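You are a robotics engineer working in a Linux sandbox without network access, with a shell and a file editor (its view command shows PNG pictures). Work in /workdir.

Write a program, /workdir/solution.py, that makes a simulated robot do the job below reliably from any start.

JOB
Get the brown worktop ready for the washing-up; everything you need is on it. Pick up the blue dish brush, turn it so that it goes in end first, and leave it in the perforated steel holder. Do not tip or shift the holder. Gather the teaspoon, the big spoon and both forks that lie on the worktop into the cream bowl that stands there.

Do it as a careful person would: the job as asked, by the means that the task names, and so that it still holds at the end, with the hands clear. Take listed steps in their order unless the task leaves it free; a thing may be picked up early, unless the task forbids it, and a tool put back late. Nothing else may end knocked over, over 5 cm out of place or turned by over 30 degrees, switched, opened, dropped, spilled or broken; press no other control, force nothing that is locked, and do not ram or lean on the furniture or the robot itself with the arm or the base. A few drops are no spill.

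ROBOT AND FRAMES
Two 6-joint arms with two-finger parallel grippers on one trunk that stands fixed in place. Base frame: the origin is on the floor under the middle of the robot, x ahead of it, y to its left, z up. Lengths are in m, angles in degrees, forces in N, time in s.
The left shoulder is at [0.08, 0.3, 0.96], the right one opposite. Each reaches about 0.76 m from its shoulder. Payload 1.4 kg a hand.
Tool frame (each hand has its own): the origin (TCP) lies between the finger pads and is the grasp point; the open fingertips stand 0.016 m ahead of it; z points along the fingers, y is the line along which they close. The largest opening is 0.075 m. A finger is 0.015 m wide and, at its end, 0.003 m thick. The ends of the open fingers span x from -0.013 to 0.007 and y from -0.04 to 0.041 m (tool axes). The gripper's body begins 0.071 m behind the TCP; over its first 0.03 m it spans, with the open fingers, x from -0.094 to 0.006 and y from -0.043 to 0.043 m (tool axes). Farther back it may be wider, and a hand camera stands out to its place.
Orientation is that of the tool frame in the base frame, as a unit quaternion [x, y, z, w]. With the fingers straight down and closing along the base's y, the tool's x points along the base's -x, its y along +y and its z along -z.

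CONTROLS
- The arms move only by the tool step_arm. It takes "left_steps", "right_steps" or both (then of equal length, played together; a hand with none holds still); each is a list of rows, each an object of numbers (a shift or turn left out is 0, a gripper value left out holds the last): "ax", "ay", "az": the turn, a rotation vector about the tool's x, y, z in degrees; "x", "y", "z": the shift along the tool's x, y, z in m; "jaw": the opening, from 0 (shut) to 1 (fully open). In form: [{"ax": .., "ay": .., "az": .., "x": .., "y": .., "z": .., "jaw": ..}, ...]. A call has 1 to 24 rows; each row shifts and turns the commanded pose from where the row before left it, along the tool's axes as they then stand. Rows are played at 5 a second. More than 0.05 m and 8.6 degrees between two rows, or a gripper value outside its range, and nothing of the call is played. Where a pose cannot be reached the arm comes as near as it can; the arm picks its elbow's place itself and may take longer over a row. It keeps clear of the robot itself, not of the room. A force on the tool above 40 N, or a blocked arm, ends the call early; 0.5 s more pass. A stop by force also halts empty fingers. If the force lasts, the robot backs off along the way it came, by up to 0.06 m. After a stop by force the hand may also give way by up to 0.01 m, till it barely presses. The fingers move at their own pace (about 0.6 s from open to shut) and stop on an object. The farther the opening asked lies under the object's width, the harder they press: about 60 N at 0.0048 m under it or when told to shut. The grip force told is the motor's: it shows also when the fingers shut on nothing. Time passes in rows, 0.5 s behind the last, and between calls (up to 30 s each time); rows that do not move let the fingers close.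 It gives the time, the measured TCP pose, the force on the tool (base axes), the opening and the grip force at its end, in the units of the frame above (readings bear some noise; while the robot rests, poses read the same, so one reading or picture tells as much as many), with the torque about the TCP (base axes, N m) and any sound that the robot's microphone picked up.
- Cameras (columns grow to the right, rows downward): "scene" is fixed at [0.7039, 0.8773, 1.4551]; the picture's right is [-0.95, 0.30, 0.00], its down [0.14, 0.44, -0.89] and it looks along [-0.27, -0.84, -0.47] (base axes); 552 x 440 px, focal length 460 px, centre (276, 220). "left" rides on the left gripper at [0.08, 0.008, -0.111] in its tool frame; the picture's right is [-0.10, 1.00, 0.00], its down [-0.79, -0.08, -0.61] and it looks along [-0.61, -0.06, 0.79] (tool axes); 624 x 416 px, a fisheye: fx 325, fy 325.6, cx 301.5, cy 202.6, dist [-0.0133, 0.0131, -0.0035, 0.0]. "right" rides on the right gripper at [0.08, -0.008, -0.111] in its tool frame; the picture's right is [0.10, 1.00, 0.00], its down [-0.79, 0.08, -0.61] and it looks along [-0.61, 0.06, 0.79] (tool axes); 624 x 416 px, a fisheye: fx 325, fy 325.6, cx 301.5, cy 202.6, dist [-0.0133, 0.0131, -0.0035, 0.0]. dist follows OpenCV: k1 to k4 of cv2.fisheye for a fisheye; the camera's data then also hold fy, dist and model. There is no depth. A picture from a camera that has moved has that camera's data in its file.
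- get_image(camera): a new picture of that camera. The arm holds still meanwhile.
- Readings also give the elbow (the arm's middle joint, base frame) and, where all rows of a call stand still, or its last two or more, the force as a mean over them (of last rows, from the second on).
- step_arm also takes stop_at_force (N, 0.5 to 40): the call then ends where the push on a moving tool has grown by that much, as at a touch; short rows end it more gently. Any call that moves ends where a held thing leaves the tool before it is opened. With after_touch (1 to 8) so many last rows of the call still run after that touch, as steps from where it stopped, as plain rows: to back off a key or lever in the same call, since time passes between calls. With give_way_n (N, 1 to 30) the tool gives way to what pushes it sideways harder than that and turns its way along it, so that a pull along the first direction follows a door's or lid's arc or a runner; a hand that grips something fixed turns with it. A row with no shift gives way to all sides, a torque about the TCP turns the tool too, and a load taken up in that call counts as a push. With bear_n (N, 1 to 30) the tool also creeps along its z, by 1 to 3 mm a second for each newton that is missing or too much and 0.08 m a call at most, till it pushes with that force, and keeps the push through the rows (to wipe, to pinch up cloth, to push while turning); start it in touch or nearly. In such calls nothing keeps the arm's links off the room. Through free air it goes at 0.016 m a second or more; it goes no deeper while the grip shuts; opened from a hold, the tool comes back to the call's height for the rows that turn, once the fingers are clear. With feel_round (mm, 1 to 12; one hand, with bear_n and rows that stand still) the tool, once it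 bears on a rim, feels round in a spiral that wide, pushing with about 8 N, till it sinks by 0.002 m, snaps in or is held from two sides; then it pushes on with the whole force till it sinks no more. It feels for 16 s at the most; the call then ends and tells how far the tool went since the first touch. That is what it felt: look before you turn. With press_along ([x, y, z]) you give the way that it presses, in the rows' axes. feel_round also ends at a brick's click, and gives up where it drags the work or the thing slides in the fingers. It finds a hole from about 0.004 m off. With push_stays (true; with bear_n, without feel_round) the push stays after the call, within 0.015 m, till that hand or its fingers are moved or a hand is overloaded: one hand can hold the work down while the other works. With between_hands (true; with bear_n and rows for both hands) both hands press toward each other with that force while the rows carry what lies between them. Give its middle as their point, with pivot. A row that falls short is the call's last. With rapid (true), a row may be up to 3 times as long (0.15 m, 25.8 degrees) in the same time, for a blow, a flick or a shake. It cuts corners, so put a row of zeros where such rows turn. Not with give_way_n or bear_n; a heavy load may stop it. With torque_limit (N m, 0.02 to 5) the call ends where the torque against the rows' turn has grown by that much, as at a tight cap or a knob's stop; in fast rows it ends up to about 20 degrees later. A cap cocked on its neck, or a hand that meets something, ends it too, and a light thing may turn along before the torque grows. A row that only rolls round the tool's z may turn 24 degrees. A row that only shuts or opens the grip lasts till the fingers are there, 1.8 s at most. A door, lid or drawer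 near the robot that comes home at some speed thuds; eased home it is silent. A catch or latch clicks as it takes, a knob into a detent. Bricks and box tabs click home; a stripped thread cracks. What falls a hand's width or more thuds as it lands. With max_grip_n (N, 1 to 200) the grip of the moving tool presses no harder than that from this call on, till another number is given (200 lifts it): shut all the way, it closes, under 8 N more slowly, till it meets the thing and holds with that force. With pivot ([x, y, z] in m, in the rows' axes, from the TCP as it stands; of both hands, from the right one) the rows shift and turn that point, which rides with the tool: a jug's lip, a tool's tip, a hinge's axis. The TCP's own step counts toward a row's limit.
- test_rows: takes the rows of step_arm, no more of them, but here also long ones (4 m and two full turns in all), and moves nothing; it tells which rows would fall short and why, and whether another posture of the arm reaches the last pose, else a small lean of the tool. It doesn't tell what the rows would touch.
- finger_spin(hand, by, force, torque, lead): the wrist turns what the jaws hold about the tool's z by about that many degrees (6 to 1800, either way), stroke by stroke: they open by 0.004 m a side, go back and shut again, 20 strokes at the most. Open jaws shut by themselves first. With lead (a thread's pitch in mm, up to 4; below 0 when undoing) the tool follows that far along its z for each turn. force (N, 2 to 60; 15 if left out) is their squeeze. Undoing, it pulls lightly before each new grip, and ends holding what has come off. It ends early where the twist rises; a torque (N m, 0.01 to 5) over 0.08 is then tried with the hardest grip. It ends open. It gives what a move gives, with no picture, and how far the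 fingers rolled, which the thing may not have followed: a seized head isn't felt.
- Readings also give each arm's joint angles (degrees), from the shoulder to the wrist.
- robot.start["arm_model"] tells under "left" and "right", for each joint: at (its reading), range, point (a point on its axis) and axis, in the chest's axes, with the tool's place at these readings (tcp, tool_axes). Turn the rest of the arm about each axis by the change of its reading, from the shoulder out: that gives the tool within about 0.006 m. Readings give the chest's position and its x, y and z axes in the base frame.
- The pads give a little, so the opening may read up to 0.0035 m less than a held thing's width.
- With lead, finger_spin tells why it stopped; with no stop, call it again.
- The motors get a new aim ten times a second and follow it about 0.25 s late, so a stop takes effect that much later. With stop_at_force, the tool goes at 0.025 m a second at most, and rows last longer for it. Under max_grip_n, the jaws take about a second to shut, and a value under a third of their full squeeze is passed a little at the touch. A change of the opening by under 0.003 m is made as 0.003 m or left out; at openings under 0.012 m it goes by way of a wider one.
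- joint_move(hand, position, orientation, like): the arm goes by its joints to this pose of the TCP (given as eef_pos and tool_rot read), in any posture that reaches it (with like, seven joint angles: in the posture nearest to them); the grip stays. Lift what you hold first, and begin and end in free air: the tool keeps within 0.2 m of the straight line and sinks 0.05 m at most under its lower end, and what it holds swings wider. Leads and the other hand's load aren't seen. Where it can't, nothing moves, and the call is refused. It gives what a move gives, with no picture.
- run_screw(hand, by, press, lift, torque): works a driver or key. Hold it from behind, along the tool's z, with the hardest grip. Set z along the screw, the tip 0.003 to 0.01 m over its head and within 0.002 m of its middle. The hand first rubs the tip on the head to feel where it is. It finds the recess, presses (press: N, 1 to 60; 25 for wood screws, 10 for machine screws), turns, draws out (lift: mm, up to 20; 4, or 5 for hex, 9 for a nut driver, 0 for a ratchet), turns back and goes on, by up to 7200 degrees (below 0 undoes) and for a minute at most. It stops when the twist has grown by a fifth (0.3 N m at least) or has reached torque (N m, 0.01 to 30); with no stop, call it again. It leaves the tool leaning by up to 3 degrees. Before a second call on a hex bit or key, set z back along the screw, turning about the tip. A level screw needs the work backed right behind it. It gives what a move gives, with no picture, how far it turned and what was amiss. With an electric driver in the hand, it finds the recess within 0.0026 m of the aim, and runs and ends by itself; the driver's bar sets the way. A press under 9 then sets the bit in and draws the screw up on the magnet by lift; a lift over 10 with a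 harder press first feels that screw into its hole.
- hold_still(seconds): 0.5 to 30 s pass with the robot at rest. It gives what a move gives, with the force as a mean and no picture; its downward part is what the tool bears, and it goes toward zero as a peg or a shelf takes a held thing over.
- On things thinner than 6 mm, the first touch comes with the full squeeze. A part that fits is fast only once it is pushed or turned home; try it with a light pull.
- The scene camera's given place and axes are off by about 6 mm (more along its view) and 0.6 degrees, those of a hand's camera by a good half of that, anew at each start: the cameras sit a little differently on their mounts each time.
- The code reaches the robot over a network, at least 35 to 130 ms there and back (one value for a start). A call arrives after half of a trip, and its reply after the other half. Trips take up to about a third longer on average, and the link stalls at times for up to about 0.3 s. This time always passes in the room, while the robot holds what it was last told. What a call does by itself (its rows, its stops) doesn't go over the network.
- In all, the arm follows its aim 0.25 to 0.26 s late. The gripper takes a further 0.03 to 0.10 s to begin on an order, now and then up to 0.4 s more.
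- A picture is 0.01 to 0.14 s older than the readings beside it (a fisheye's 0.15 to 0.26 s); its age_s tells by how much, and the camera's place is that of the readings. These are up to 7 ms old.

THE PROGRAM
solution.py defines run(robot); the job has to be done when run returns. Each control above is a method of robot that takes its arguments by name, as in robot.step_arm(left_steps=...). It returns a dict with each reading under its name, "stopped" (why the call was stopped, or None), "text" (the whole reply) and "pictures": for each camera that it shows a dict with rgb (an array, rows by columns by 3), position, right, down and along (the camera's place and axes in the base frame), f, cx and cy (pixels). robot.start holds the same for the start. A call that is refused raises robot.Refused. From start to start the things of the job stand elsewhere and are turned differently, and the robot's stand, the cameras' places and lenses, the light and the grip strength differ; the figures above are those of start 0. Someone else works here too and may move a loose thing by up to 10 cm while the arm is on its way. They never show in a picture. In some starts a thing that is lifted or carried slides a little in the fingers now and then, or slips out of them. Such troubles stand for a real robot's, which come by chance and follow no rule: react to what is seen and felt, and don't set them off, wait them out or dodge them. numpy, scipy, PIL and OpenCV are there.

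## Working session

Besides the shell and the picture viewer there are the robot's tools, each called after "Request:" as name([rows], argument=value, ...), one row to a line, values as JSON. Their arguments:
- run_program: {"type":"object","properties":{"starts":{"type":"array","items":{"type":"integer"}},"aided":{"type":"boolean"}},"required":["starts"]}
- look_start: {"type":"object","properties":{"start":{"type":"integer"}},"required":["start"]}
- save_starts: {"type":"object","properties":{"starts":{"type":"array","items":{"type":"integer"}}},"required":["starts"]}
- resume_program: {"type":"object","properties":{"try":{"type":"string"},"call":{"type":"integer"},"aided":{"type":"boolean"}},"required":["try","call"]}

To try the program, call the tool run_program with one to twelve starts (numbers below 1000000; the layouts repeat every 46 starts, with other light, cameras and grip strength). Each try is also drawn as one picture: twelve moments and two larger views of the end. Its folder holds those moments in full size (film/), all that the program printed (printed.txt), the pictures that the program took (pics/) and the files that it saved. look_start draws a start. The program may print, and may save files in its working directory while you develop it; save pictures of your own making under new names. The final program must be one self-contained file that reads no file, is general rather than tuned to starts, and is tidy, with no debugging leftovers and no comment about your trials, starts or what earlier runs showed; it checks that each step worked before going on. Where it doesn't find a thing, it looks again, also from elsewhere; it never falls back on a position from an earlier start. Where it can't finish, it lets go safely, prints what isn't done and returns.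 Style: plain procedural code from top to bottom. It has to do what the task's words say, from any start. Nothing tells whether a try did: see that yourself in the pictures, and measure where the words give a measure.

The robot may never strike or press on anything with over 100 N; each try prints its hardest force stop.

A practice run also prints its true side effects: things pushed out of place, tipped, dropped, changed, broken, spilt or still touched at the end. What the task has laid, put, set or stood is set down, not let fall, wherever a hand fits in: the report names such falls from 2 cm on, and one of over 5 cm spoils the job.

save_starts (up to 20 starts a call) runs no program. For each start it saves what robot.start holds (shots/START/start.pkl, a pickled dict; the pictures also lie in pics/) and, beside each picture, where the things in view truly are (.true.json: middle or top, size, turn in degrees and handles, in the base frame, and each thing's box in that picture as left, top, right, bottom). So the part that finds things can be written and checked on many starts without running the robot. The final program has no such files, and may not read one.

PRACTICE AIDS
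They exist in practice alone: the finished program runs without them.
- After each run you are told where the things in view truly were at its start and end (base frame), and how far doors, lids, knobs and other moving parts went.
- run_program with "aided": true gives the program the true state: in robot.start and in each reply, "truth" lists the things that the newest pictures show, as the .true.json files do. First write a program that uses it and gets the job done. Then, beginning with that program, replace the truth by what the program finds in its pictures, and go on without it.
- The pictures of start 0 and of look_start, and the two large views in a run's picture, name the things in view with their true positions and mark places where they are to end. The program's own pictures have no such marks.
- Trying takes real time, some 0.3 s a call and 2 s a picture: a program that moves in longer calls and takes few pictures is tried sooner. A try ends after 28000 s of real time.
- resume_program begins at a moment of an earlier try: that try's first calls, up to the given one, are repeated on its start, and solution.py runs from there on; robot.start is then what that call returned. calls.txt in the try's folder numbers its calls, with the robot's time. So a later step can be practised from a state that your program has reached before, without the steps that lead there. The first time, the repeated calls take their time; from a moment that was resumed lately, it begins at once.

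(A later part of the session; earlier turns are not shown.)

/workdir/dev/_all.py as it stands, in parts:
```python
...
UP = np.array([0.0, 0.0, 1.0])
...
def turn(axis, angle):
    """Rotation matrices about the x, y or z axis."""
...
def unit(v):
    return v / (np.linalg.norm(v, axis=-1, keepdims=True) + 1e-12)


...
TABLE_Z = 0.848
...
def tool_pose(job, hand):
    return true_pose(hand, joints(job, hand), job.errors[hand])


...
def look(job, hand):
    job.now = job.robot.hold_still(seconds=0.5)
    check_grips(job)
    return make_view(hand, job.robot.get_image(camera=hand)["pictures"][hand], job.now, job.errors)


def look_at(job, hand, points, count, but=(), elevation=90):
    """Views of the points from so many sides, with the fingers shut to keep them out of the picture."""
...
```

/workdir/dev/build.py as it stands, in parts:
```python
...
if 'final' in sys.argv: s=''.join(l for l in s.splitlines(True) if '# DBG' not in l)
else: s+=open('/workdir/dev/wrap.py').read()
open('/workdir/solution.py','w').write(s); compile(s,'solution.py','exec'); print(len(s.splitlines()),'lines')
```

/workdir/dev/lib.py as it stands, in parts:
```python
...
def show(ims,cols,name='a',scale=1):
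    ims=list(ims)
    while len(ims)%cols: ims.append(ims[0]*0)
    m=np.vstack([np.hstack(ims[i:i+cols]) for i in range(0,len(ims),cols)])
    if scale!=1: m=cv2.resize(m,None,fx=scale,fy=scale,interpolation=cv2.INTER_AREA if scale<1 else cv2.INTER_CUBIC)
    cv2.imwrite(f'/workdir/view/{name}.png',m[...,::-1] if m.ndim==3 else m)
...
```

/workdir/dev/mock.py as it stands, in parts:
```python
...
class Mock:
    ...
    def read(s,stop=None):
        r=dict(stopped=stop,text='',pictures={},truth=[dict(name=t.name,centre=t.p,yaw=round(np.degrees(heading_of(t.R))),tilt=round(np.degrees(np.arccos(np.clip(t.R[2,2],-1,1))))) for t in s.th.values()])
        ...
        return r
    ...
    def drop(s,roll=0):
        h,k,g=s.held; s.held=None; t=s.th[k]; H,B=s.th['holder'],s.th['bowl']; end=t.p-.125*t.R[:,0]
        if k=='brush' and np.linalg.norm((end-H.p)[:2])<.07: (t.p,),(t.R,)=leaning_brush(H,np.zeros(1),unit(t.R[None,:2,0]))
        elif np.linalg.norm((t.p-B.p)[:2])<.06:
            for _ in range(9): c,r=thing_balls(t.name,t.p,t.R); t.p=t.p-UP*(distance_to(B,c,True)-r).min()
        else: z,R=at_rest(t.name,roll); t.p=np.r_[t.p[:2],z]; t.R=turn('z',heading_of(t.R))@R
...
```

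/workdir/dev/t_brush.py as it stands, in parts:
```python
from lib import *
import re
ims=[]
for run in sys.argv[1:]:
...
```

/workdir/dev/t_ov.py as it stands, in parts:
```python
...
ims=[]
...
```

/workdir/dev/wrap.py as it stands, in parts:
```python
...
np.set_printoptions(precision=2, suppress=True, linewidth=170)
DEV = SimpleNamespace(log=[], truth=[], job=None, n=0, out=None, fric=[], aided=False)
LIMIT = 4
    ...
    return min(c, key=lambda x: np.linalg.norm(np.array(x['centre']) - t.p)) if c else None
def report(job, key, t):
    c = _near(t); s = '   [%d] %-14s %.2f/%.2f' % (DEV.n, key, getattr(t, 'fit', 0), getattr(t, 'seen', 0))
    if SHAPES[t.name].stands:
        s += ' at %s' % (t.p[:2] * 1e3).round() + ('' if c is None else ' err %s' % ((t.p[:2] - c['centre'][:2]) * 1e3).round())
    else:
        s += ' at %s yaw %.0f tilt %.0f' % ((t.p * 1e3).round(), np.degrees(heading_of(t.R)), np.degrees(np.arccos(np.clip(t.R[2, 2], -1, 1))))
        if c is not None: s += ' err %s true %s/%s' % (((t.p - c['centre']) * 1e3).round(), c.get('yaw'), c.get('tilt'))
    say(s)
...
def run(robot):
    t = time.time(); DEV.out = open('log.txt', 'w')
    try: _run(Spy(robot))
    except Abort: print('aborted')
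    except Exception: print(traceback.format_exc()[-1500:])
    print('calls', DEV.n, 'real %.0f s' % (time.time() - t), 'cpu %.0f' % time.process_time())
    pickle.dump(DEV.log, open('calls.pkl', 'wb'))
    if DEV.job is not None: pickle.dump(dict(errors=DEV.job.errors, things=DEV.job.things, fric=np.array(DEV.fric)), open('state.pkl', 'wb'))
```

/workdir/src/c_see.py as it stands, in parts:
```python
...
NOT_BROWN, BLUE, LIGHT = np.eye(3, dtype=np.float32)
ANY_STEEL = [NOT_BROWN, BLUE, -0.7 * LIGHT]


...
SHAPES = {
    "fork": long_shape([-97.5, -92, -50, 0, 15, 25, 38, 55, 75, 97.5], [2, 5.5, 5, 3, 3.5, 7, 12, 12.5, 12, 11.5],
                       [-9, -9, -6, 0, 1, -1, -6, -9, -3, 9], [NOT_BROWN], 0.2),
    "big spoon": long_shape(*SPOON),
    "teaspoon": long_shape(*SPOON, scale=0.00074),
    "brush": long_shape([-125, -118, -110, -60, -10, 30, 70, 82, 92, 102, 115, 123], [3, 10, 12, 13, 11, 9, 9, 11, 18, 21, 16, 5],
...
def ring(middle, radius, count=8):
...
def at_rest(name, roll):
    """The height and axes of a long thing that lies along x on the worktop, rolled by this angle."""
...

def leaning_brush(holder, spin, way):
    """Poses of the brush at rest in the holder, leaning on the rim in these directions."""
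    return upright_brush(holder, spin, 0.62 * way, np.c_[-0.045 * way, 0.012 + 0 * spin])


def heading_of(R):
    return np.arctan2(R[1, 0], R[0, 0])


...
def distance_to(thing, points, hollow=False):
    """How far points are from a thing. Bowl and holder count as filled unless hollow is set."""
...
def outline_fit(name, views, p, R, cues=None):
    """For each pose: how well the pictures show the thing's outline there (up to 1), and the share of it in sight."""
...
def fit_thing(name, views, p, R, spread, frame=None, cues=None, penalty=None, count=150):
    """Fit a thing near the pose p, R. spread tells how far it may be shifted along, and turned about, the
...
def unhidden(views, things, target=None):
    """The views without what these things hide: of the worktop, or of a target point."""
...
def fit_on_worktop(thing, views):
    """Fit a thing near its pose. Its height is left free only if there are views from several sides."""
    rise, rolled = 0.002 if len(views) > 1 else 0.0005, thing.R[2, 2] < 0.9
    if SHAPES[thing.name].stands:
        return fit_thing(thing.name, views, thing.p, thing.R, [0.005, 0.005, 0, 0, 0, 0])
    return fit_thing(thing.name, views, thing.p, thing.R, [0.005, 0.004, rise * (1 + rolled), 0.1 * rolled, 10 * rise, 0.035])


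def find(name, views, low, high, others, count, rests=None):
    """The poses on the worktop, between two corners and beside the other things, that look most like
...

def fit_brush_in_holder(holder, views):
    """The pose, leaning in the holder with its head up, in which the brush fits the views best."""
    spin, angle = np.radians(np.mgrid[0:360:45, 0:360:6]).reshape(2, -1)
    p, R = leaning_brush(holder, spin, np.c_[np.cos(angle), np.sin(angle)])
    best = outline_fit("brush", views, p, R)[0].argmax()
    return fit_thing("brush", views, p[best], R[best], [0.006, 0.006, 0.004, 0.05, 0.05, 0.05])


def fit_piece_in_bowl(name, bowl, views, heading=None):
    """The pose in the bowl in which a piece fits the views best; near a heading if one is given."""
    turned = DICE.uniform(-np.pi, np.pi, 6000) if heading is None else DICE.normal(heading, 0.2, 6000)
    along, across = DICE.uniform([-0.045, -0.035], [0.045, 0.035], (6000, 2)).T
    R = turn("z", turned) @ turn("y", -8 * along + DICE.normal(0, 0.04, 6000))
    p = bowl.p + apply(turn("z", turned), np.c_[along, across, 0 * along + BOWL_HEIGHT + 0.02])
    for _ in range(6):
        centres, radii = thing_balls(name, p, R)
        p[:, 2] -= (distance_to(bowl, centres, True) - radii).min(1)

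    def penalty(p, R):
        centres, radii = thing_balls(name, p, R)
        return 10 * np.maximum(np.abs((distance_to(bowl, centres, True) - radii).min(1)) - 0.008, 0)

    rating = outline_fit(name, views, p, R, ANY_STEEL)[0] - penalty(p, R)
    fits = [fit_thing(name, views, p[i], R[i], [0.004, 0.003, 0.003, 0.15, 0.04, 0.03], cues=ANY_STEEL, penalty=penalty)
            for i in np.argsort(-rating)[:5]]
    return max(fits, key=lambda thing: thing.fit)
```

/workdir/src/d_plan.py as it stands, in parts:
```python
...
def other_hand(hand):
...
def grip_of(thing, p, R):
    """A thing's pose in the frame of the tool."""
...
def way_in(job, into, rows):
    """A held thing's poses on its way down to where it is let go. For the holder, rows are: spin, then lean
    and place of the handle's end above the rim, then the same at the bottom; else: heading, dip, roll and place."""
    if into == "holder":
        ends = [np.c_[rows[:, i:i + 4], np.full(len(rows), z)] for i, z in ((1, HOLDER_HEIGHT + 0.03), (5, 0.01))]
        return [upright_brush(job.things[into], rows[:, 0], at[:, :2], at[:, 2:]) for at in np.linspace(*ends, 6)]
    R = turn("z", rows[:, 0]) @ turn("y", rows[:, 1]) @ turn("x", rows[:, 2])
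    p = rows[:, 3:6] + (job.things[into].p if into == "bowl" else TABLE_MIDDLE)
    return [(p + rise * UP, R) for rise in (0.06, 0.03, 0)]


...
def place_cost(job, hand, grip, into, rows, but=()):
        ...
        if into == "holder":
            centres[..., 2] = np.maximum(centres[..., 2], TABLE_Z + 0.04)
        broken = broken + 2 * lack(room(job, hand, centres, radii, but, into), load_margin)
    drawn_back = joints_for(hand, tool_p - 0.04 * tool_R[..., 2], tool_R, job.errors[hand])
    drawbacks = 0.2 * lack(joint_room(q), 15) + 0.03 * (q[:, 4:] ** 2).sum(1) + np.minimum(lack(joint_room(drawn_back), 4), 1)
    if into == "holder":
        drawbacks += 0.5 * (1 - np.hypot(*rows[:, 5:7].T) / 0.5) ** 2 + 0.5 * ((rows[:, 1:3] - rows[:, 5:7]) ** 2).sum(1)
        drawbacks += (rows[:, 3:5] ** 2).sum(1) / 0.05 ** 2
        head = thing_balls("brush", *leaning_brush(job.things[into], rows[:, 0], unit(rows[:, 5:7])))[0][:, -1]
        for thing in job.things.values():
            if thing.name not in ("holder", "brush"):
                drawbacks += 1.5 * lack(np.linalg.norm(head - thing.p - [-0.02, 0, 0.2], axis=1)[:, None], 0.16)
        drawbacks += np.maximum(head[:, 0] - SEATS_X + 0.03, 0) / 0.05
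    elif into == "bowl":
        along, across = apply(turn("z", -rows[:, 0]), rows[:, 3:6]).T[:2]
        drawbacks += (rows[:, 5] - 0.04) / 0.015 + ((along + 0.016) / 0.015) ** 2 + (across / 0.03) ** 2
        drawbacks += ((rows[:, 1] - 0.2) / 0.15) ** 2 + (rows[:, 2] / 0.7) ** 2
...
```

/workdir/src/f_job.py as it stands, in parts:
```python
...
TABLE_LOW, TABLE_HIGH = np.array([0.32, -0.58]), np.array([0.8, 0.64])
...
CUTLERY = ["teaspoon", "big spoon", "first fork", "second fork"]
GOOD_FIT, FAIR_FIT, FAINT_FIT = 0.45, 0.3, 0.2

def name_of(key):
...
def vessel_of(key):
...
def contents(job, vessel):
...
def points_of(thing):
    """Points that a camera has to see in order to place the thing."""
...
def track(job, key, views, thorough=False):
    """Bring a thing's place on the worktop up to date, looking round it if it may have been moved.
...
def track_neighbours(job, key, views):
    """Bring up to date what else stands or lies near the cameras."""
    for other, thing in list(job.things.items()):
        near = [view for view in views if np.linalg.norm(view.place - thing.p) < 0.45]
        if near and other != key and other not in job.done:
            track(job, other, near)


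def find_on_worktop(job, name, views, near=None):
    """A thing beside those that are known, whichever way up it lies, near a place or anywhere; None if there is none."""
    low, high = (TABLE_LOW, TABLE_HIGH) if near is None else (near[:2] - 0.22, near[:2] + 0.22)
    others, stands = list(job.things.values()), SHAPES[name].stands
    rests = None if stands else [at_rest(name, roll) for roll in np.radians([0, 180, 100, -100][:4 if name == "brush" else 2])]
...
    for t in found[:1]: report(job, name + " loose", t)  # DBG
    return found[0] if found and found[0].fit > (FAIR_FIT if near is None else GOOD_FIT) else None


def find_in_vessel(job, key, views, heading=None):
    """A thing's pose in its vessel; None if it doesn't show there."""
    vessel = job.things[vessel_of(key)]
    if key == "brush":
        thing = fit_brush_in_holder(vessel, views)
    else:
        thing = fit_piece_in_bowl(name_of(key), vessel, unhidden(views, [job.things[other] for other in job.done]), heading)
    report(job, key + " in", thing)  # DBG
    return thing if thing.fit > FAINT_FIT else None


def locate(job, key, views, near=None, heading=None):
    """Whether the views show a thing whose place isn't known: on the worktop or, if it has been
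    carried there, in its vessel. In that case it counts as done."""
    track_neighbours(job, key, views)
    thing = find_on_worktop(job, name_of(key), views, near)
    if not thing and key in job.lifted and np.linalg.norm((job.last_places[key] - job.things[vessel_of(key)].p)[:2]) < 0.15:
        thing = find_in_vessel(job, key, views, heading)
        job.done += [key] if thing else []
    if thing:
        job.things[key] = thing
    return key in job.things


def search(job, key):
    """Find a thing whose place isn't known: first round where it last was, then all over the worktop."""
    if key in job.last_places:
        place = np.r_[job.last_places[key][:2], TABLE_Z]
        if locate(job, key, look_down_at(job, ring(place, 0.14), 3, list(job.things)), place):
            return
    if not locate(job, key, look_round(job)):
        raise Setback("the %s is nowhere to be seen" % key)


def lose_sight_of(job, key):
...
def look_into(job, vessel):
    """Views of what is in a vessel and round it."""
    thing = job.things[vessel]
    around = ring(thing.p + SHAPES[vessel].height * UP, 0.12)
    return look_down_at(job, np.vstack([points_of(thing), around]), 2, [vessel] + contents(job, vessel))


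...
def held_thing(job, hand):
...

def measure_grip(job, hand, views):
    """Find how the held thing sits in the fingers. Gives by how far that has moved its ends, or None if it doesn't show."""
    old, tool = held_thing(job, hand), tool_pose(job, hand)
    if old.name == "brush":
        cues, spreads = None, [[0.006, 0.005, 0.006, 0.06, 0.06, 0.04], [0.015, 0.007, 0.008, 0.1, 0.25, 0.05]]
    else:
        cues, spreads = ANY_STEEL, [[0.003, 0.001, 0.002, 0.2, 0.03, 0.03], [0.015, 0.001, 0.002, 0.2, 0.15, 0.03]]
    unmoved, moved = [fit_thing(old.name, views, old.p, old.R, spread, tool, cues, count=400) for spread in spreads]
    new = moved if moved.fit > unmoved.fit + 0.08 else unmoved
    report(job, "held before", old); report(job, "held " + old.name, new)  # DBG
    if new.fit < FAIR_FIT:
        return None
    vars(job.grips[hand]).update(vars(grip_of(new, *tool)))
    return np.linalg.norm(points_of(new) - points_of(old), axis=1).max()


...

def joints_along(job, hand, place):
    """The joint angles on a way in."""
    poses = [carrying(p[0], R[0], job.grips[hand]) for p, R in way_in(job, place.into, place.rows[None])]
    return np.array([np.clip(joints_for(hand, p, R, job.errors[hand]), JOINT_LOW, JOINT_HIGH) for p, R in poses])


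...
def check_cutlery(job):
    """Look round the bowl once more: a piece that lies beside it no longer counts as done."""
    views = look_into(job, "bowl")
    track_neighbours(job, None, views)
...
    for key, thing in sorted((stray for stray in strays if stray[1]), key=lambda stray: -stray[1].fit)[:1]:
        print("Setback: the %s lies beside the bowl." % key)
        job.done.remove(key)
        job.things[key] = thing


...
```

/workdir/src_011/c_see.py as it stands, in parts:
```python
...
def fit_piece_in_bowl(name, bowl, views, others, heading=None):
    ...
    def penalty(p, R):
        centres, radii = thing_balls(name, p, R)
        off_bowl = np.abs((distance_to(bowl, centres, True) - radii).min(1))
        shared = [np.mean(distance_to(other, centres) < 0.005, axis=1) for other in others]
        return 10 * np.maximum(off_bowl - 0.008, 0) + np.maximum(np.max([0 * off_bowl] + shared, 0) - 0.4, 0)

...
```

View /workdir/view/a.png

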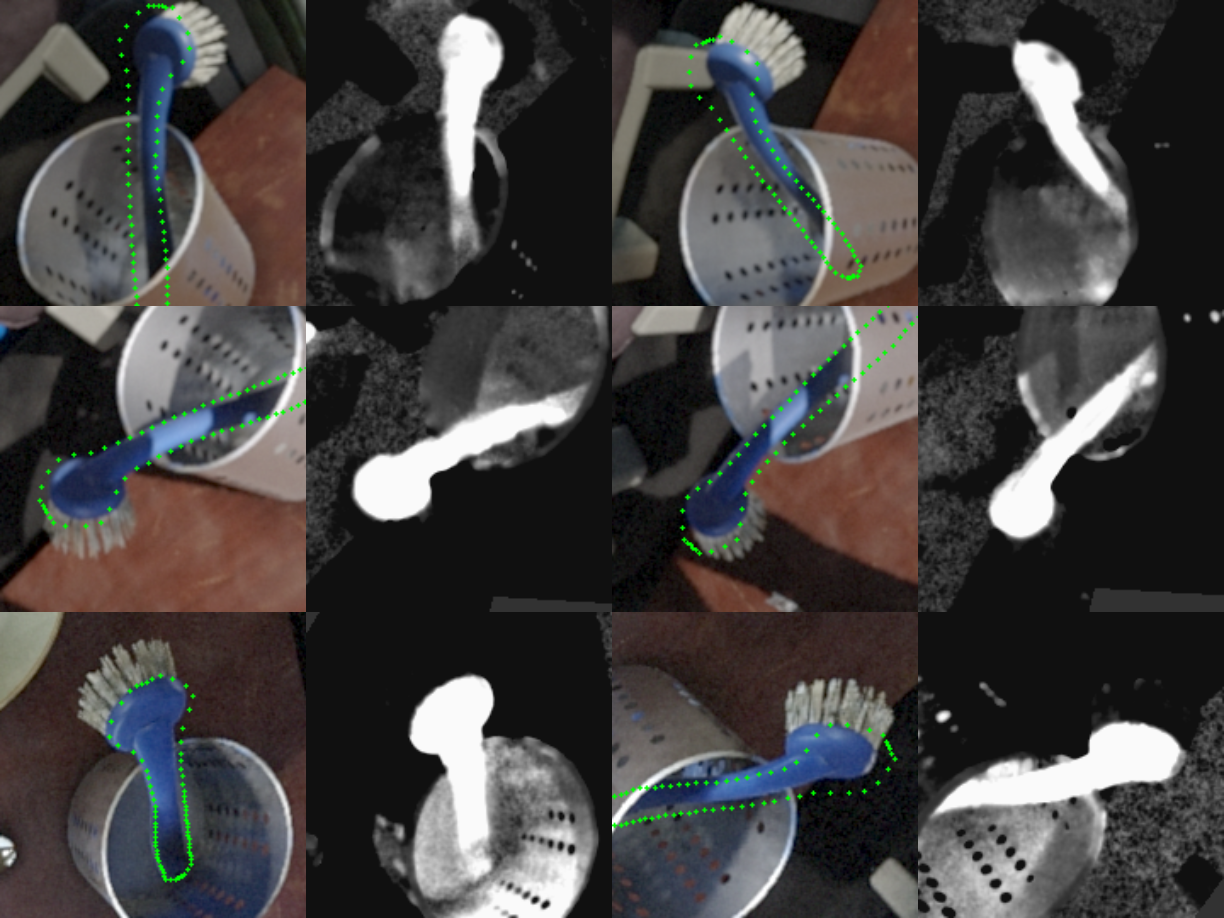

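```bash
cd /workdir && python3 - <<'EOF'
def sub(f, a, b):
    s=open(f).read(); assert s.count(a)==1,(f,a,s.count(a)); open(f,'w').write(s.replace(a,b))
def between(f, a, b, new):
    s=open(f).read(); i=s.index(a); j=s.index(b,i); open(f,'w').write(s[:i]+new+s[j:])
f='src/c_see.py'
between(f,'def leaning_brush','def heading_of','''def leaning_brush(holder, heading):
    """Poses of the brush at rest in the holder, leaning on the rim in these directions, bristles down."""
    return holder.p + turn("z", heading) @ [0.028, 0, 0.1], turn("z", heading) @ turn("y", np.radians(-47))


''')
between(f,'def fit_brush_in_holder','def fit_piece_in_bowl','''def fit_brush_in_holder(holder, views):
    """The pose, leaning in the holder with its head up, in which the brush fits the views best."""
    p, R = leaning_brush(holder, np.radians(np.arange(0, 360, 4)))
    rating = outline_fit("brush", views, p, R, ANY_BLUE)[0]
    fits = [fit_thing("brush", views, p[i], R[i], [0.004, 0.004, 0.004, 0.1, 0.05, 0.05], cues=ANY_BLUE)
            for i in np.argsort(-rating)[:4]]
    return max(fits, key=lambda thing: thing.fit)


''')
sub(f,'''ANY_STEEL = [NOT_BROWN, BLUE, -0.7 * LIGHT]
''','''# The cues for things that aren't seen against the worktop.
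ANY_STEEL, ANY_BLUE = [NOT_BROWN, BLUE, -0.7 * LIGHT], [BLUE, 0.5 * BLUE - 0.4 * LIGHT]
''')
sub(f,'''rise, rolled = 0.002 if len(views) > 1 else''','''rise, rolled = 0.002 if len(views) > 2 else''')
sub(f,'''        return 10 * np.maximum(np.abs((distance_to(bowl, centres, True) - radii).min(1)) - 0.008, 0)
''','''        off_bowl = np.abs((distance_to(bowl, centres, True) - radii).min(1))
        return 10 * np.maximum(off_bowl - 0.008, 0) + 3 * np.maximum(p[:, 2] - TABLE_Z - 0.045, 0)
''')
f='src/d_plan.py'
sub(f,'''*leaning_brush(job.things[into], rows[:, 0], unit(rows[:, 5:7])))''','''*leaning_brush(job.things[into], np.arctan2(rows[:, 6], rows[:, 5])))''')
sub(f,'''(5, 0.01))]''','''(5, 0.005))]''')
f='src/f_job.py'
sub(f,'GOOD_FIT, FAIR_FIT, FAINT_FIT = 0.45, 0.3, 0.2','CLEAR_FIT, GOOD_FIT, FAIR_FIT, FAINT_FIT = 0.58, 0.45, 0.3, 0.2')
sub(f,'thing.p) < 0.45]','thing.p) < 0.4]')
between(f,'def find_on_worktop','def search','''def find_on_worktop(job, name, views, near=None):
    """The best finds of a thing beside those that are known, whichever way up it lies, near a place or anywhere."""
    low, high = (TABLE_LOW, TABLE_HIGH) if near is None else (near[:2] - 0.22, near[:2] + 0.22)
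    others, stands = list(job.things.values()), SHAPES[name].stands
    rests = None if stands else [at_rest(name, roll) for roll in np.radians([0, 180, 100, -100][:4 if name == "brush" else 2])]
    found = find(name, unhidden(views, [] if stands else others), low, high, others, 3, rests)
    for t in found[:1]: report(job, name + " loose", t)  # DBG
    return found


def fit_in_vessel(job, key, views, heading):
    vessel = job.things[vessel_of(key)]
    if key == "brush":
        return fit_brush_in_holder(vessel, views)
    return fit_piece_in_bowl(name_of(key), vessel, unhidden(views, [job.things[other] for other in job.done]), heading)


def locate(job, key, views, near=None, heading=None):
    """Whether the views show a thing whose place isn't known, near a place or anywhere: on the worktop
    or, if it has been carried there, in its vessel. In that case it counts as done."""
    track_neighbours(job, key, views)
    inside, least = None, FAIR_FIT if near is None else GOOD_FIT
    if key in job.lifted and (near is None or np.linalg.norm((near - job.things[vessel_of(key)].p)[:2]) < 0.15):
        inside = fit_in_vessel(job, key, views, heading)
        report(job, key + " in", inside)  # DBG
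        least = np.clip(inside.fit, least, CLEAR_FIT)
    found = find_on_worktop(job, name_of(key), views, near)
    if found and found[0].fit > least:
        job.things[key] = found[0]
    elif inside and inside.fit > FAINT_FIT:
        job.things[key] = inside
        job.done.append(key)
    return key in job.things


''')
sub(f,'''    around = ring(thing.p + SHAPES[vessel].height * UP, 0.12)''','''    around = ring(thing.p + 1.5 * SHAPES[vessel].height * UP, 0.12)''')
between(f,'def measure_grip','def joints_along','''def measure_brush(job, hand, views):
    """Find how the brush sits in the fingers. Gives by how far that has moved its ends, or None if it doesn't show."""
    old, tool = held_thing(job, hand), tool_pose(job, hand)
    spreads = [0.006, 0.005, 0.006, 0.06, 0.06, 0.04], [0.012, 0.007, 0.008, 0.1, 0.2, 0.05], [0.02, 0.007, 0.008, 0.1, 0.5, 0.05]
    fits = [fit_thing("brush", views, old.p, old.R, spread, tool, ANY_BLUE, count=400) for spread in spreads]
    new = max(fits, key=lambda thing: thing.fit + 0.06 * (thing is fits[0]))
    report(job, "held before", old); report(job, "held brush", new)  # DBG
    if new.fit < FAINT_FIT:
        return None
    vars(job.grips[hand]).update(vars(grip_of(new, *tool)))
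    return np.linalg.norm(points_of(new) - points_of(old), axis=1).max()


def line_up(job, hand, vessel):
    """Look at the vessel under a held thing: with the hand's own camera if that shows the bowl, else with the other
    hand's, which also sees the brush. Gives whose camera it was, and by how far things differ from what was thought."""
    moved = track(job, vessel, [look(job, hand)], True) if vessel == "bowl" else None
    if moved is not None:
        return hand, moved
    points = np.vstack([points_of(held_thing(job, hand)), points_of(job.things[vessel])])
    views = look_at(job, other_hand(hand), points, 2, [vessel] + job.done, 45)
    moved = track(job, vessel, views, True)
    if moved is None:
        lose_sight_of(job, vessel)
    slid = measure_brush(job, hand, views) if vessel == "holder" else 0
    return other_hand(hand), np.inf if slid is None else moved + slid


''')
sub(f,'''    strays = [(key, find_on_worktop(job, name_of(key), views, job.things["bowl"].p)) for key in contents(job, "bowl")]
    for key, thing in sorted((stray for stray in strays if stray[1]), key=lambda stray: -stray[1].fit)[:1]:
''','''    strays = [(key, thing) for key in contents(job, "bowl")
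              for thing in find_on_worktop(job, name_of(key), views, job.things["bowl"].p) if thing.fit > CLEAR_FIT]
    if strays:
        key, thing = max(strays, key=lambda stray: stray[1].fit)
''')
sub('dev/mock.py',"leaning_brush(H,np.zeros(1),unit(t.R[None,:2,0]))","leaning_brush(H,np.array([heading_of(t.R)]))")
f='dev/wrap.py'
sub(f,"def report(job, key, t):\n","def report(job, key, t):\n    DEV.reports.append((DEV.n, key, SimpleNamespace(**vars(t)), {k: SimpleNamespace(**vars(x)) for k, x in job.things.items()}, list(job.done)))\n")
sub(f,"DEV = SimpleNamespace(log=[],","DEV = SimpleNamespace(reports=[], log=[],")
sub(f,"dict(errors=DEV.job.errors,","dict(reports=DEV.reports, errors=DEV.job.errors,")
EOF
python3 dev/build.py; export OMP_NUM_THREADS=1 OPENBLAS_NUM_THREADS=1; (python3 dev/mock.py 5 > /tmp/m0 2>&1 & (cd dev; python3 t_brush.py 012_start0 012_start1 012_start3 | grep plain); wait); cat /tmp/m0
```

```text
1438 lines
012_start0 120 plain 0.49/1.00 [-2. -3. -9.] -77 -73.0
012_start1 99 plain 0.55/1.00 [  8.   8. -12.] 118 113.0
012_start3 97 plain 0.51/1.00 [ 1.  0. -9.] 104 104.0
[232] calls 232 real 75 s cpu 75
[232] {'brush': 28, 'teaspoon': 10, 'big spoon': 22, 'fork': 30, 'fork2': 10}
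```

Request:
run_program(starts=[50,52,53,56,57,60,61,63], aided=true)

```text
start 50: the program ran to its end; ended at 582 s after 340 calls; force stops 0; side effects: none; picture: runs/013_start50/film.png
truly, at the start (base frame, m): dish brush middle [0.62, -0.35, 0.868], turned -3.0 degrees; cutlery holder top [0.67, -0.179, 0.852], turned 169.0 degrees; teaspoon middle [0.406, -0.14, 0.855], turned 138.0 degrees; bowl top [0.559, 0.045, 0.863], turned 1.0 degrees; spoon middle [0.487, -0.272, 0.857], turned 180.0 degrees; fork middle [0.567, 0.198, 0.859], turned -175.0 degrees; fork middle [0.541, 0.436, 0.859], turned -96.0 degrees; bowl middle [0.559, 0.045, 0.879], turned 1.0 degrees; salt shaker middle [0.64, 0.531, 0.892], turned -90.0 degrees; cutlery drawer middle [0.54, 0.374, 0.564], slid to 0.0 (shut 0.0, open 0.3); bowl middle [0.468, 0.079, 0.6], turned -90.0 degrees; bowl middle [0.468, 0.061, 0.6], turned -91.0 degrees; sliding worktop middle [0.547, -0.06, 0.837], slid to 0.0 (shut 0.0, open 0.305); bowl rack middle [0.468, 0.085, 0.552], turned -90.0 degrees
truly, at the end (base frame, m): dish brush middle [0.667, -0.15, 0.955], turned 74.0 degrees; teaspoon middle [0.584, 0.064, 0.894], turned -130.0 degrees; bowl top [0.559, 0.045, 0.863], turned 1.0 degrees; spoon middle [0.596, 0.059, 0.899], turned -155.0 degrees; fork middle [0.585, 0.035, 0.905], turned 158.0 degrees; fork middle [0.583, 0.026, 0.904], turned 150.0 degrees; salt shaker middle [0.64, 0.531, 0.892], turned -90.0 degrees
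truly, parts that move: cutlery drawer slides from 0 (shut) to 300 (open) mm: 0 at the start, 0 to 0 on the way, 0 at the end; sliding worktop slides from 0 (shut) to 305 (open) mm: 0 at the start, 0 to 0 on the way, 0 at the end; passenger headrest slides from 0 (shut) to 60 (open) mm: -0 at the start, -0 to -0 on the way, -0 at the end; narrow seat headrest slides from 0 (shut) to 60 (open) mm: -0 at the start, -0 to -0 on the way, -0 at the end; plate drawer slides from 0 (shut) to 300 (open) mm: 0 at the start, 0 to 0 on the way, 0 at the end
[220] Setback: the first fork isn't in the fingers.
[287] Setback: the left hand doesn't get where it should.
[340] calls 340 real 812 s cpu 106

start 52: the program ran to its end; ended at 222 s after 111 calls; force stops 0; side effects: cutlery holder was pushed out of place; dish brush is still touched; picture: runs/013_start52/film.png
truly, at the start (base frame, m): dish brush middle [0.55, -0.41, 0.868], turned 0.0 degrees; cutlery holder top [0.731, -0.259, 0.852], turned -43.0 degrees; teaspoon middle [0.439, -0.233, 0.855], turned 116.0 degrees; bowl top [0.526, -0.049, 0.863], turned 5.0 degrees; spoon middle [0.481, -0.349, 0.857], turned -180.0 degrees; fork middle [0.62, 0.076, 0.859], turned -5.0 degrees; fork middle [0.477, 0.177, 0.859], turned -159.0 degrees; salt shaker middle [0.69, 0.283, 0.892], turned -90.0 degrees; white caddy middle [0.537, 0.335, 0.575], turned -69.0 degrees; bowl middle [0.526, -0.049, 0.879], turned 5.0 degrees; cutlery drawer middle [0.59, 0.274, 0.564], slid to 0.0 (shut 0.0, open 0.3)
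truly, at the end (base frame, m): dish brush middle [0.572, -0.22, 1.001], turned -37.0 degrees; cutlery holder top [0.575, -0.184, 0.855], turned -45.0 degrees; teaspoon middle [0.439, -0.233, 0.855], turned 116.0 degrees; bowl top [0.526, -0.049, 0.863], turned 5.0 degrees; spoon middle [0.481, -0.349, 0.857], turned -180.0 degrees; fork middle [0.62, 0.076, 0.859], turned -5.0 degrees; fork middle [0.477, 0.177, 0.859], turned -159.0 degrees; cutlery holder middle [0.576, -0.188, 0.925], turned -45.0 degrees; sliding worktop middle [0.597, -0.16, 0.837], slid to 0.0 (shut 0.0, open 0.305); rosette sticker middle [0.839, -0.244, 1.12], turned -90.0 degrees; bowl middle [0.526, -0.049, 0.879], turned 5.0 degrees; passenger headrest middle [0.897, -0.253, 1.1], slid to -0.0 (shut 0.0, open 0.06)
truly, parts that move: cutlery drawer slides from 0 (shut) to 300 (open) mm: 0 at the start, 0 to 0 on the way, 0 at the end; sliding worktop slides from 0 (shut) to 305 (open) mm: 0 at the start, 0 to 0 on the way, 0 at the end; narrow seat headrest slides from 0 (shut) to 60 (open) mm: -0 at the start, -0 to -0 on the way, -0 at the end; passenger headrest slides from 0 (shut) to 60 (open) mm: -0 at the start, -0 to -0 on the way, -0 at the end
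[95] Setback: the right hand was stopped: stopped in row 9 (right hand): the arm was blocked; the commanded pose is now the measured one.
[96] Setback: the right hand was stopped: stopped in row 7 (right hand): the arm was blocked; the commanded pose is now the measured one.
[103] Setback: the right hand doesn't get where it should.
[107] Setback: the right hand doesn't get where it should.
Setback: the right hand doesn't get where it should.
[111] aborted
[111] calls 111 real 401 s cpu 51

start 53: the program ran to its end; ended at 539 s after 305 calls; force stops 0; side effects: none; picture: runs/013_start53/film.png
truly, at the start (base frame, m): dish brush middle [0.631, -0.415, 0.868], turned 174.0 degrees; cutlery holder top [0.694, -0.25, 0.852], turned -82.0 degrees; teaspoon middle [0.416, -0.24, 0.855], turned -140.0 degrees; bowl top [0.507, -0.073, 0.863], turned -91.0 degrees; spoon middle [0.47, -0.335, 0.857], turned 0.0 degrees; fork middle [0.572, 0.058, 0.859], turned -7.0 degrees; fork middle [0.606, 0.28, 0.859], turned 75.0 degrees; salt shaker middle [0.693, 0.39, 0.892], turned -90.0 degrees; cutlery drawer middle [0.54, 0.274, 0.564], slid to 0.0 (shut 0.0, open 0.3); bowl middle [0.507, -0.073, 0.879], turned -91.0 degrees; bowl middle [0.468, -0.021, 0.6], turned -90.0 degrees
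truly, at the end (base frame, m): dish brush middle [0.645, -0.223, 0.999], turned 150.0 degrees; teaspoon middle [0.516, -0.073, 0.891], turned -161.0 degrees; bowl top [0.507, -0.073, 0.863], turned -91.0 degrees; spoon middle [0.474, -0.101, 0.899], turned 56.0 degrees; fork middle [0.472, -0.078, 0.907], turned 30.0 degrees; fork middle [0.471, -0.084, 0.904], turned 41.0 degrees; sliding worktop middle [0.547, -0.161, 0.837], slid to 0.0001 (shut 0.0, open 0.305); bowl middle [0.507, -0.073, 0.879], turned -91.0 degrees
truly, parts that move: cutlery drawer slides from 0 (shut) to 300 (open) mm: 0 at the start, 0 to 0 on the way, 0 at the end; sliding worktop slides from 0 (shut) to 305 (open) mm: 0 at the start, 0 to 0.1 on the way, 0.1 at the end; narrow seat headrest slides from 0 (shut) to 60 (open) mm: -0 at the start, -0 to -0 on the way, -0 at the end; passenger headrest slides from 0 (shut) to 60 (open) mm: -0 at the start, -0 to -0 on the way, -0 at the end; plate drawer slides from 0 (shut) to 300 (open) mm: 0 at the start, 0 to 0 on the way, 0 at the end; cool box lid turns from 0 (shut) to 93 (open) degrees: -0 at the start, -0 to -0 on the way, -0 at the end
[251] Setback: the left hand doesn't get where it should.
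[305] calls 305 real 830 s cpu 97

start 56: the program ran to its end; ended at 431 s after 236 calls; force stops 0; side effects: none; picture: runs/013_start56/film.png
truly, at the start (base frame, m): dish brush middle [0.463, -0.432, 0.868], turned 14.0 degrees; cutlery holder top [0.627, -0.272, 0.852], turned -121.0 degrees; teaspoon middle [0.381, -0.234, 0.855], turned -139.0 degrees; bowl top [0.424, -0.062, 0.863], turned -90.0 degrees; spoon middle [0.42, -0.335, 0.857], turned 0.0 degrees; fork middle [0.559, 0.1, 0.859], turned 160.0 degrees; fork middle [0.573, 0.322, 0.859], turned -172.0 degrees; salt shaker middle [0.59, 0.444, 0.892], turned -90.0 degrees; cutlery drawer middle [0.49, 0.274, 0.564], slid to 0.0 (shut 0.0, open 0.3); bowl middle [0.424, -0.062, 0.879], turned -90.0 degrees; bowl middle [0.418, -0.021, 0.6], turned -90.0 degrees; bowl middle [0.418, -0.039, 0.6], turned -91.0 degrees
truly, at the end (base frame, m): dish brush middle [0.624, -0.244, 0.955], turned 79.0 degrees; cutlery holder top [0.627, -0.272, 0.852], turned -120.0 degrees; teaspoon middle [0.445, -0.062, 0.891], turned -148.0 degrees; bowl top [0.423, -0.062, 0.863], turned -90.0 degrees; spoon middle [0.45, -0.095, 0.899], turned 119.0 degrees; fork middle [0.455, -0.067, 0.907], turned 170.0 degrees; fork middle [0.456, -0.063, 0.903], turned 169.0 degrees; salt shaker middle [0.59, 0.444, 0.892], turned -90.0 degrees; sliding worktop middle [0.497, -0.161, 0.837], slid to 0.0001 (shut 0.0, open 0.305); cutlery holder middle [0.627, -0.272, 0.922], turned -120.0 degrees; bowl middle [0.423, -0.062, 0.879], turned -90.0 degrees
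truly, parts that move: cutlery drawer slides from 0 (shut) to 300 (open) mm: 0 at the start, 0 to 0 on the way, 0 at the end; narrow seat headrest slides from 0 (shut) to 60 (open) mm: -0 at the start, -0 to -0 on the way, -0 at the end; sliding worktop slides from 0 (shut) to 305 (open) mm: 0 at the start, 0 to 0.1 on the way, 0.1 at the end; passenger headrest slides from 0 (shut) to 60 (open) mm: -0 at the start, -0 to -0 on the way, -0 at the end
[236] calls 236 real 613 s cpu 80

start 57: the program ran to its end; ended at 457 s after 247 calls; force stops 0; side effects: none; picture: runs/013_start57/film.png
truly, at the start (base frame, m): dish brush middle [0.5, -0.36, 0.868], turned 0.0 degrees; cutlery holder top [0.57, -0.19, 0.852], turned -90.0 degrees; teaspoon middle [0.407, -0.199, 0.855], turned 13.0 degrees; bowl top [0.512, -0.022, 0.863], turned -95.0 degrees; spoon middle [0.47, -0.285, 0.857], turned 0.0 degrees; fork middle [0.529, 0.126, 0.859], turned 11.0 degrees; fork middle [0.471, 0.437, 0.859], turned 56.0 degrees; salt shaker middle [0.599, 0.44, 0.892], turned -90.0 degrees; bowl middle [0.512, -0.022, 0.879], turned -95.0 degrees; cutlery drawer middle [0.54, 0.324, 0.564], slid to 0.0 (shut 0.0, open 0.3); bowl middle [0.468, 0.029, 0.6], turned -90.0 degrees; bowl middle [0.468, 0.011, 0.6], turned -91.0 degrees; sliding worktop middle [0.547, -0.11, 0.837], slid to 0.0 (shut 0.0, open 0.305)
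truly, at the end (base frame, m): dish brush middle [0.595, -0.181, 0.954], turned 4.0 degrees; teaspoon middle [0.494, -0.009, 0.891], turned -67.0 degrees; bowl top [0.512, -0.022, 0.863], turned -95.0 degrees; spoon middle [0.475, -0.042, 0.899], turned 33.0 degrees; fork middle [0.484, -0.011, 0.904], turned -29.0 degrees; fork middle [0.499, -0.046, 0.907], turned 64.0 degrees; cutlery holder middle [0.57, -0.19, 0.922], turned -90.0 degrees; salt shaker middle [0.599, 0.44, 0.892], turned -90.0 degrees
truly, parts that move: cutlery drawer slides from 0 (shut) to 300 (open) mm: 0 at the start, 0 to 0 on the way, 0 at the end; sliding worktop slides from 0 (shut) to 305 (open) mm: 0 at the start, 0 to 0 on the way, 0 at the end; narrow seat headrest slides from 0 (shut) to 60 (open) mm: -0 at the start, -0 to -0 on the way, -0 at the end; passenger headrest slides from 0 (shut) to 60 (open) mm: -0 at the start, -0 to -0 on the way, -0 at the end; plate drawer slides from 0 (shut) to 300 (open) mm: 0 at the start, 0 to 0 on the way, 0 at the end; cool box lid turns from 0 (shut) to 93 (open) degrees: -0 at the start, -0 to -0 on the way, -0 at the end
[247] calls 247 real 657 s cpu 86

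start 60: the program ran to its end; ended at 448 s after 261 calls; force stops 0; side effects: none; picture: runs/013_start60/film.png
truly, at the start (base frame, m): dish brush middle [0.476, -0.481, 0.868], turned 168.0 degrees; cutlery holder top [0.57, -0.29, 0.852], turned -90.0 degrees; teaspoon middle [0.415, -0.32, 0.855], turned 15.0 degrees; bowl top [0.452, -0.106, 0.863], turned 17.0 degrees; spoon middle [0.47, -0.385, 0.857], turned 0.0 degrees; fork middle [0.622, -0.018, 0.859], turned -71.0 degrees; fork middle [0.399, 0.183, 0.859], turned 104.0 degrees; salt shaker middle [0.64, 0.257, 0.892], turned -90.0 degrees; cutlery drawer middle [0.54, 0.224, 0.564], slid to 0.0 (shut 0.0, open 0.3); bowl middle [0.452, -0.106, 0.879], turned 17.0 degrees
truly, at the end (base frame, m): dish brush middle [0.547, -0.276, 0.955], turned 132.0 degrees; teaspoon middle [0.444, -0.114, 0.892], turned 12.0 degrees; bowl top [0.454, -0.107, 0.863], turned 16.0 degrees; spoon middle [0.435, -0.139, 0.9], turned 65.0 degrees; fork middle [0.448, -0.088, 0.91], turned -80.0 degrees; fork middle [0.474, -0.126, 0.906], turned 124.0 degrees; cutlery holder middle [0.57, -0.29, 0.922], turned -90.0 degrees; bowl middle [0.454, -0.107, 0.879], turned 16.0 degrees; sliding worktop middle [0.547, -0.21, 0.837], slid to 0.0 (shut 0.0, open 0.305); salt shaker middle [0.64, 0.257, 0.892], turned -90.0 degrees
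truly, parts that move: cutlery drawer slides from 0 (shut) to 300 (open) mm: 0 at the start, 0 to 0 on the way, 0 at the end; sliding worktop slides from 0 (shut) to 305 (open) mm: 0 at the start, 0 to 0 on the way, 0 at the end; narrow seat headrest slides from 0 (shut) to 60 (open) mm: -0 at the start, -0 to -0 on the way, -0 at the end; passenger headrest slides from 0 (shut) to 60 (open) mm: -0 at the start, -0 to -0 on the way, -0 at the end; plate drawer slides from 0 (shut) to 300 (open) mm: 0 at the start, 0 to 0 on the way, 0 at the end
[209] Setback: the second fork isn't in the fingers.
[261] calls 261 real 663 s cpu 88

start 61: the program ran to its end; ended at 517 s after 273 calls; force stops 0; side effects: none; picture: runs/013_start61/film.png
truly, at the start (base frame, m): dish brush middle [0.55, -0.436, 0.868], turned 170.0 degrees; cutlery holder top [0.656, -0.214, 0.852], turned -3.0 degrees; teaspoon middle [0.505, -0.214, 0.855], turned -173.0 degrees; bowl top [0.592, -0.046, 0.863], turned -96.0 degrees; spoon middle [0.48, -0.3, 0.857], turned 18.0 degrees; fork middle [0.542, 0.096, 0.859], turned 171.0 degrees; fork middle [0.555, 0.195, 0.859], turned 13.0 degrees; white caddy middle [0.537, 0.335, 0.575], turned -69.0 degrees; salt shaker middle [0.747, 0.39, 0.892], turned -90.0 degrees; cutlery drawer middle [0.59, 0.274, 0.564], slid to 0.0 (shut 0.0, open 0.3); bowl middle [0.592, -0.046, 0.879], turned -96.0 degrees
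truly, at the end (base frame, m): dish brush middle [0.637, -0.196, 0.954], turned 128.0 degrees; teaspoon middle [0.593, -0.036, 0.892], turned -147.0 degrees; bowl top [0.593, -0.046, 0.863], turned -95.0 degrees; spoon middle [0.551, -0.053, 0.899], turned 1.0 degrees; fork middle [0.611, -0.061, 0.908], turned 135.0 degrees; fork middle [0.562, -0.047, 0.904], turned -9.0 degrees; cutlery holder middle [0.656, -0.214, 0.922], turned -3.0 degrees
truly, parts that move: cutlery drawer slides from 0 (shut) to 300 (open) mm: 0 at the start, 0 to 0 on the way, 0 at the end; sliding worktop slides from 0 (shut) to 305 (open) mm: 0 at the start, 0 to 0 on the way, 0 at the end; narrow seat headrest slides from 0 (shut) to 60 (open) mm: -0 at the start, -0 to -0 on the way, -0 at the end; passenger headrest slides from 0 (shut) to 60 (open) mm: -0 at the start, -0 to -0 on the way, -0 at the end; plate drawer slides from 0 (shut) to 300 (open) mm: 0 at the start, 0 to 0 on the way, 0 at the end
[273] calls 273 real 759 s cpu 93

start 63: the program ran to its end; ended at 455 s after 249 calls; force stops 0; side effects: none; picture: runs/013_start63/film.png
truly, at the start (base frame, m): dish brush middle [0.532, -0.376, 0.868], turned 164.0 degrees; cutlery holder top [0.685, -0.119, 0.852], turned 151.0 degrees; teaspoon middle [0.435, -0.194, 0.855], turned -138.0 degrees; bowl top [0.491, -0.008, 0.863], turned -9.0 degrees; spoon middle [0.47, -0.285, 0.857], turned 0.0 degrees; fork middle [0.542, 0.138, 0.859], turned 8.0 degrees; fork middle [0.604, 0.282, 0.859], turned 142.0 degrees; bowl middle [0.491, -0.008, 0.879], turned -9.0 degrees; salt shaker middle [0.693, 0.44, 0.892], turned -90.0 degrees; cutlery drawer middle [0.54, 0.324, 0.564], slid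 to 0.0 (shut 0.0, open 0.3); bowl middle [0.468, 0.029, 0.6], turned -90.0 degrees; bowl middle [0.468, 0.011, 0.6], turned -91.0 degrees; sliding worktop middle [0.547, -0.11, 0.837], slid to 0.0 (shut 0.0, open 0.305)
truly, at the end (base frame, m): dish brush middle [0.67, -0.141, 0.954], turned -128.0 degrees; teaspoon middle [0.499, -0.007, 0.892], turned -145.0 degrees; bowl top [0.491, -0.008, 0.863], turned -9.0 degrees; spoon middle [0.513, -0.036, 0.9], turned 139.0 degrees; fork middle [0.47, -0.005, 0.909], turned -10.0 degrees; fork middle [0.525, -0.004, 0.907], turned 154.0 degrees
truly, parts that move: cutlery drawer slides from 0 (shut) to 300 (open) mm: 0 at the start, 0 to 0 on the way, 0 at the end; sliding worktop slides from 0 (shut) to 305 (open) mm: 0 at the start, 0 to 0 on the way, 0 at the end; narrow seat headrest slides from 0 (shut) to 60 (open) mm: -0 at the start, -0 to -0 on the way, -0 at the end; passenger headrest slides from 0 (shut) to 60 (open) mm: -0 at the start, -0 to -0 on the way, -0 at the end
[249] calls 249 real 658 s cpu 85
```

```bash
cd /workdir && sed -n '9,60p' runs/013_start52/log.txt | cut -c1-150; echo; sed -n '9,28p' runs/013_start53/log.txt | cut -c1-150; cd dev; python3 t_ov.py 013_start52:80,86,92,95 013_start53:90,100
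```

```text
   [61] brush          0.93/1.00 at [ 542. -411.  866.] yaw -0 tilt 0 err [-8. -1. -2.] true 0.0/0
   [61] holder         0.66/0.24 at [ 737. -261.] err [ 6. -2.]
   plan brush right 0 [ 0.06  0.39 -0.02 -0.   -0.49 -0.02 -0.26  0.   -0.    0.05 -0.38 -0.01  0.03] 0.0 0.0
   [65] brush          0.83/0.58 at [ 545. -409.  866.] yaw 0 tilt 0 err [-5.  1. -2.] true 0.0/0
   [65] holder         0.67/0.46 at [ 725. -260.] err [-6. -1.]
   [68] brush          0.80/0.56 at [ 547. -410.  866.] yaw -1 tilt 0 err [-3. -0. -2.] true 0.0/0
   at grasp [-1.41 -1.25 -0.62] [-3.7, 1.6, 0.4]
   gap 0.0184 52.4 [3.6, -0.1, 1.7]
   [83] holder         0.54/1.00 at [ 752. -251.] err [-6.  9.]
   [83] held before    0.00/0.00 at [ 738. -306. 1086.] yaw -46 tilt 60 err [-1. -2. -9.] true -43.0/57
   [83] held brush     0.71/1.00 at [ 742. -312. 1085.] yaw -40 tilt 61 err [  3.  -8. -10.] true -43.0/57
   place [-0.3  -0.01 -0.35 -0.   -0.   -0.01 -0.36 -0.02  0.03] 0.0 0.041
   [93] holder         0.52/1.00 at [ 768. -247.] err [ 4. 14.]
   [93] held before    0.00/0.00 at [ 768. -290. 1127.] yaw -80 tilt 78 err [  2. -10.  -6.] true -79.0/73
   [93] held brush     0.57/1.00 at [ 779. -303. 1114.] yaw -82 tilt 79 err [ 13. -23. -19.] true -79.0/73
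   place [ 0.29 -0.14 -0.41  0.   -0.   -0.12 -0.39  0.    0.03] 0.0 0.045
   STOP call 95 stopped in row 9 (right hand): the arm was blocked; the commanded pose is now the measured one
[95] Setback: the right hand was stopped: stopped in row 9 (right hand): the arm was blocked; the commanded pose is now the measured one.
   STOP call 96 stopped in row 7 (right hand): the arm was blocked; the commanded pose is now the measured one
[96] Setback: the right hand was stopped: stopped in row 7 (right hand): the arm was blocked; the commanded pose is now the measured one.
[103] Setback: the right hand doesn't get where it should.
[107] Setback: the right hand doesn't get where it should.
[111] Setback: the right hand doesn't get where it should.
[111] aborted
[111] calls 111 real 401 s cpu 51

   [61] brush          0.96/1.00 at [ 634. -416.  866.] yaw 173 tilt 1 err [ 3. -1. -2.] true 174.0/0
   plan brush right 3 [ 0.06  0.34 -0.05  0.    1.19 -0.49  0.05 -0.01 -0.   -0.34  0.06  0.02 -0.01] 0.0 0.0
   [65] brush          0.92/1.00 at [ 629. -425.  867.] yaw 173 tilt 1 err [ -2. -10.  -1.] true 174.0/0
   [68] brush          0.96/1.00 at [ 635. -417.  867.] yaw 173 tilt 1 err [ 4. -2. -1.] true 174.0/0
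   at grasp [-2.3   1.04 -9.09] [2.8, 0.7, 1.4]
   gap 0.0161 57.5 [-12.2, 2.3, 0.4]
   [82] holder         0.63/1.00 at [ 697. -243.] err [3. 7.]
   [82] held before    0.00/0.00 at [ 645. -331. 1043.] yaw 137 tilt 53 err [  2.   3. -12.] true 136.0/53
   [82] held brush     0.65/1.00 at [ 652. -343. 1045.] yaw 139 tilt 51 err [  9.  -9. -10.] true 136.0/53
   place [ 1.3  -0.53  0.04 -0.    0.   -0.4   0.11  0.03 -0.01] 0.0 0.03
   [92] holder         0.68/1.00 at [ 699. -240.] err [ 5. 10.]
   [92] held before    0.00/0.00 at [ 630. -233. 1135.] yaw 160 tilt 89 err [ 10. -12. -12.] true 156.0/89
   [92] held brush     0.73/1.00 at [ 633. -227. 1132.] yaw 158 tilt 88 err [ 13.  -6. -15.] true 156.0/89
   place [ 1.3  -0.53  0.08  0.    0.   -0.39  0.15  0.03 -0.01] 0.0 0.012
   lowered [2.82 0.9  5.71] [-13.3, 2.3, -3.1]
   [99] let go         0.00/0.00 at [ 688. -231.  973.] yaw 142 tilt 80 err [ 10. -10. -17.] true 140.0/81
   [110] brush in       0.43/1.00 at [ 665. -235.  958.] yaw 152 tilt 43 err [ 21. -13. -41.] true 150.0/23
   [110] brush loose    0.19/0.29 at [ 680. -459.  868.] yaw 116 tilt 0 err [  36. -237. -131.] true 150.0/23
   [113] teaspoon       0.64/1.00 at [ 416. -239.  856.] yaw -141 tilt 0 err [-0.  1.  1.] true -140.0/0
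   [113] holder         0.62/0.56 at [ 683. -247.] err [-11.   3.]
```

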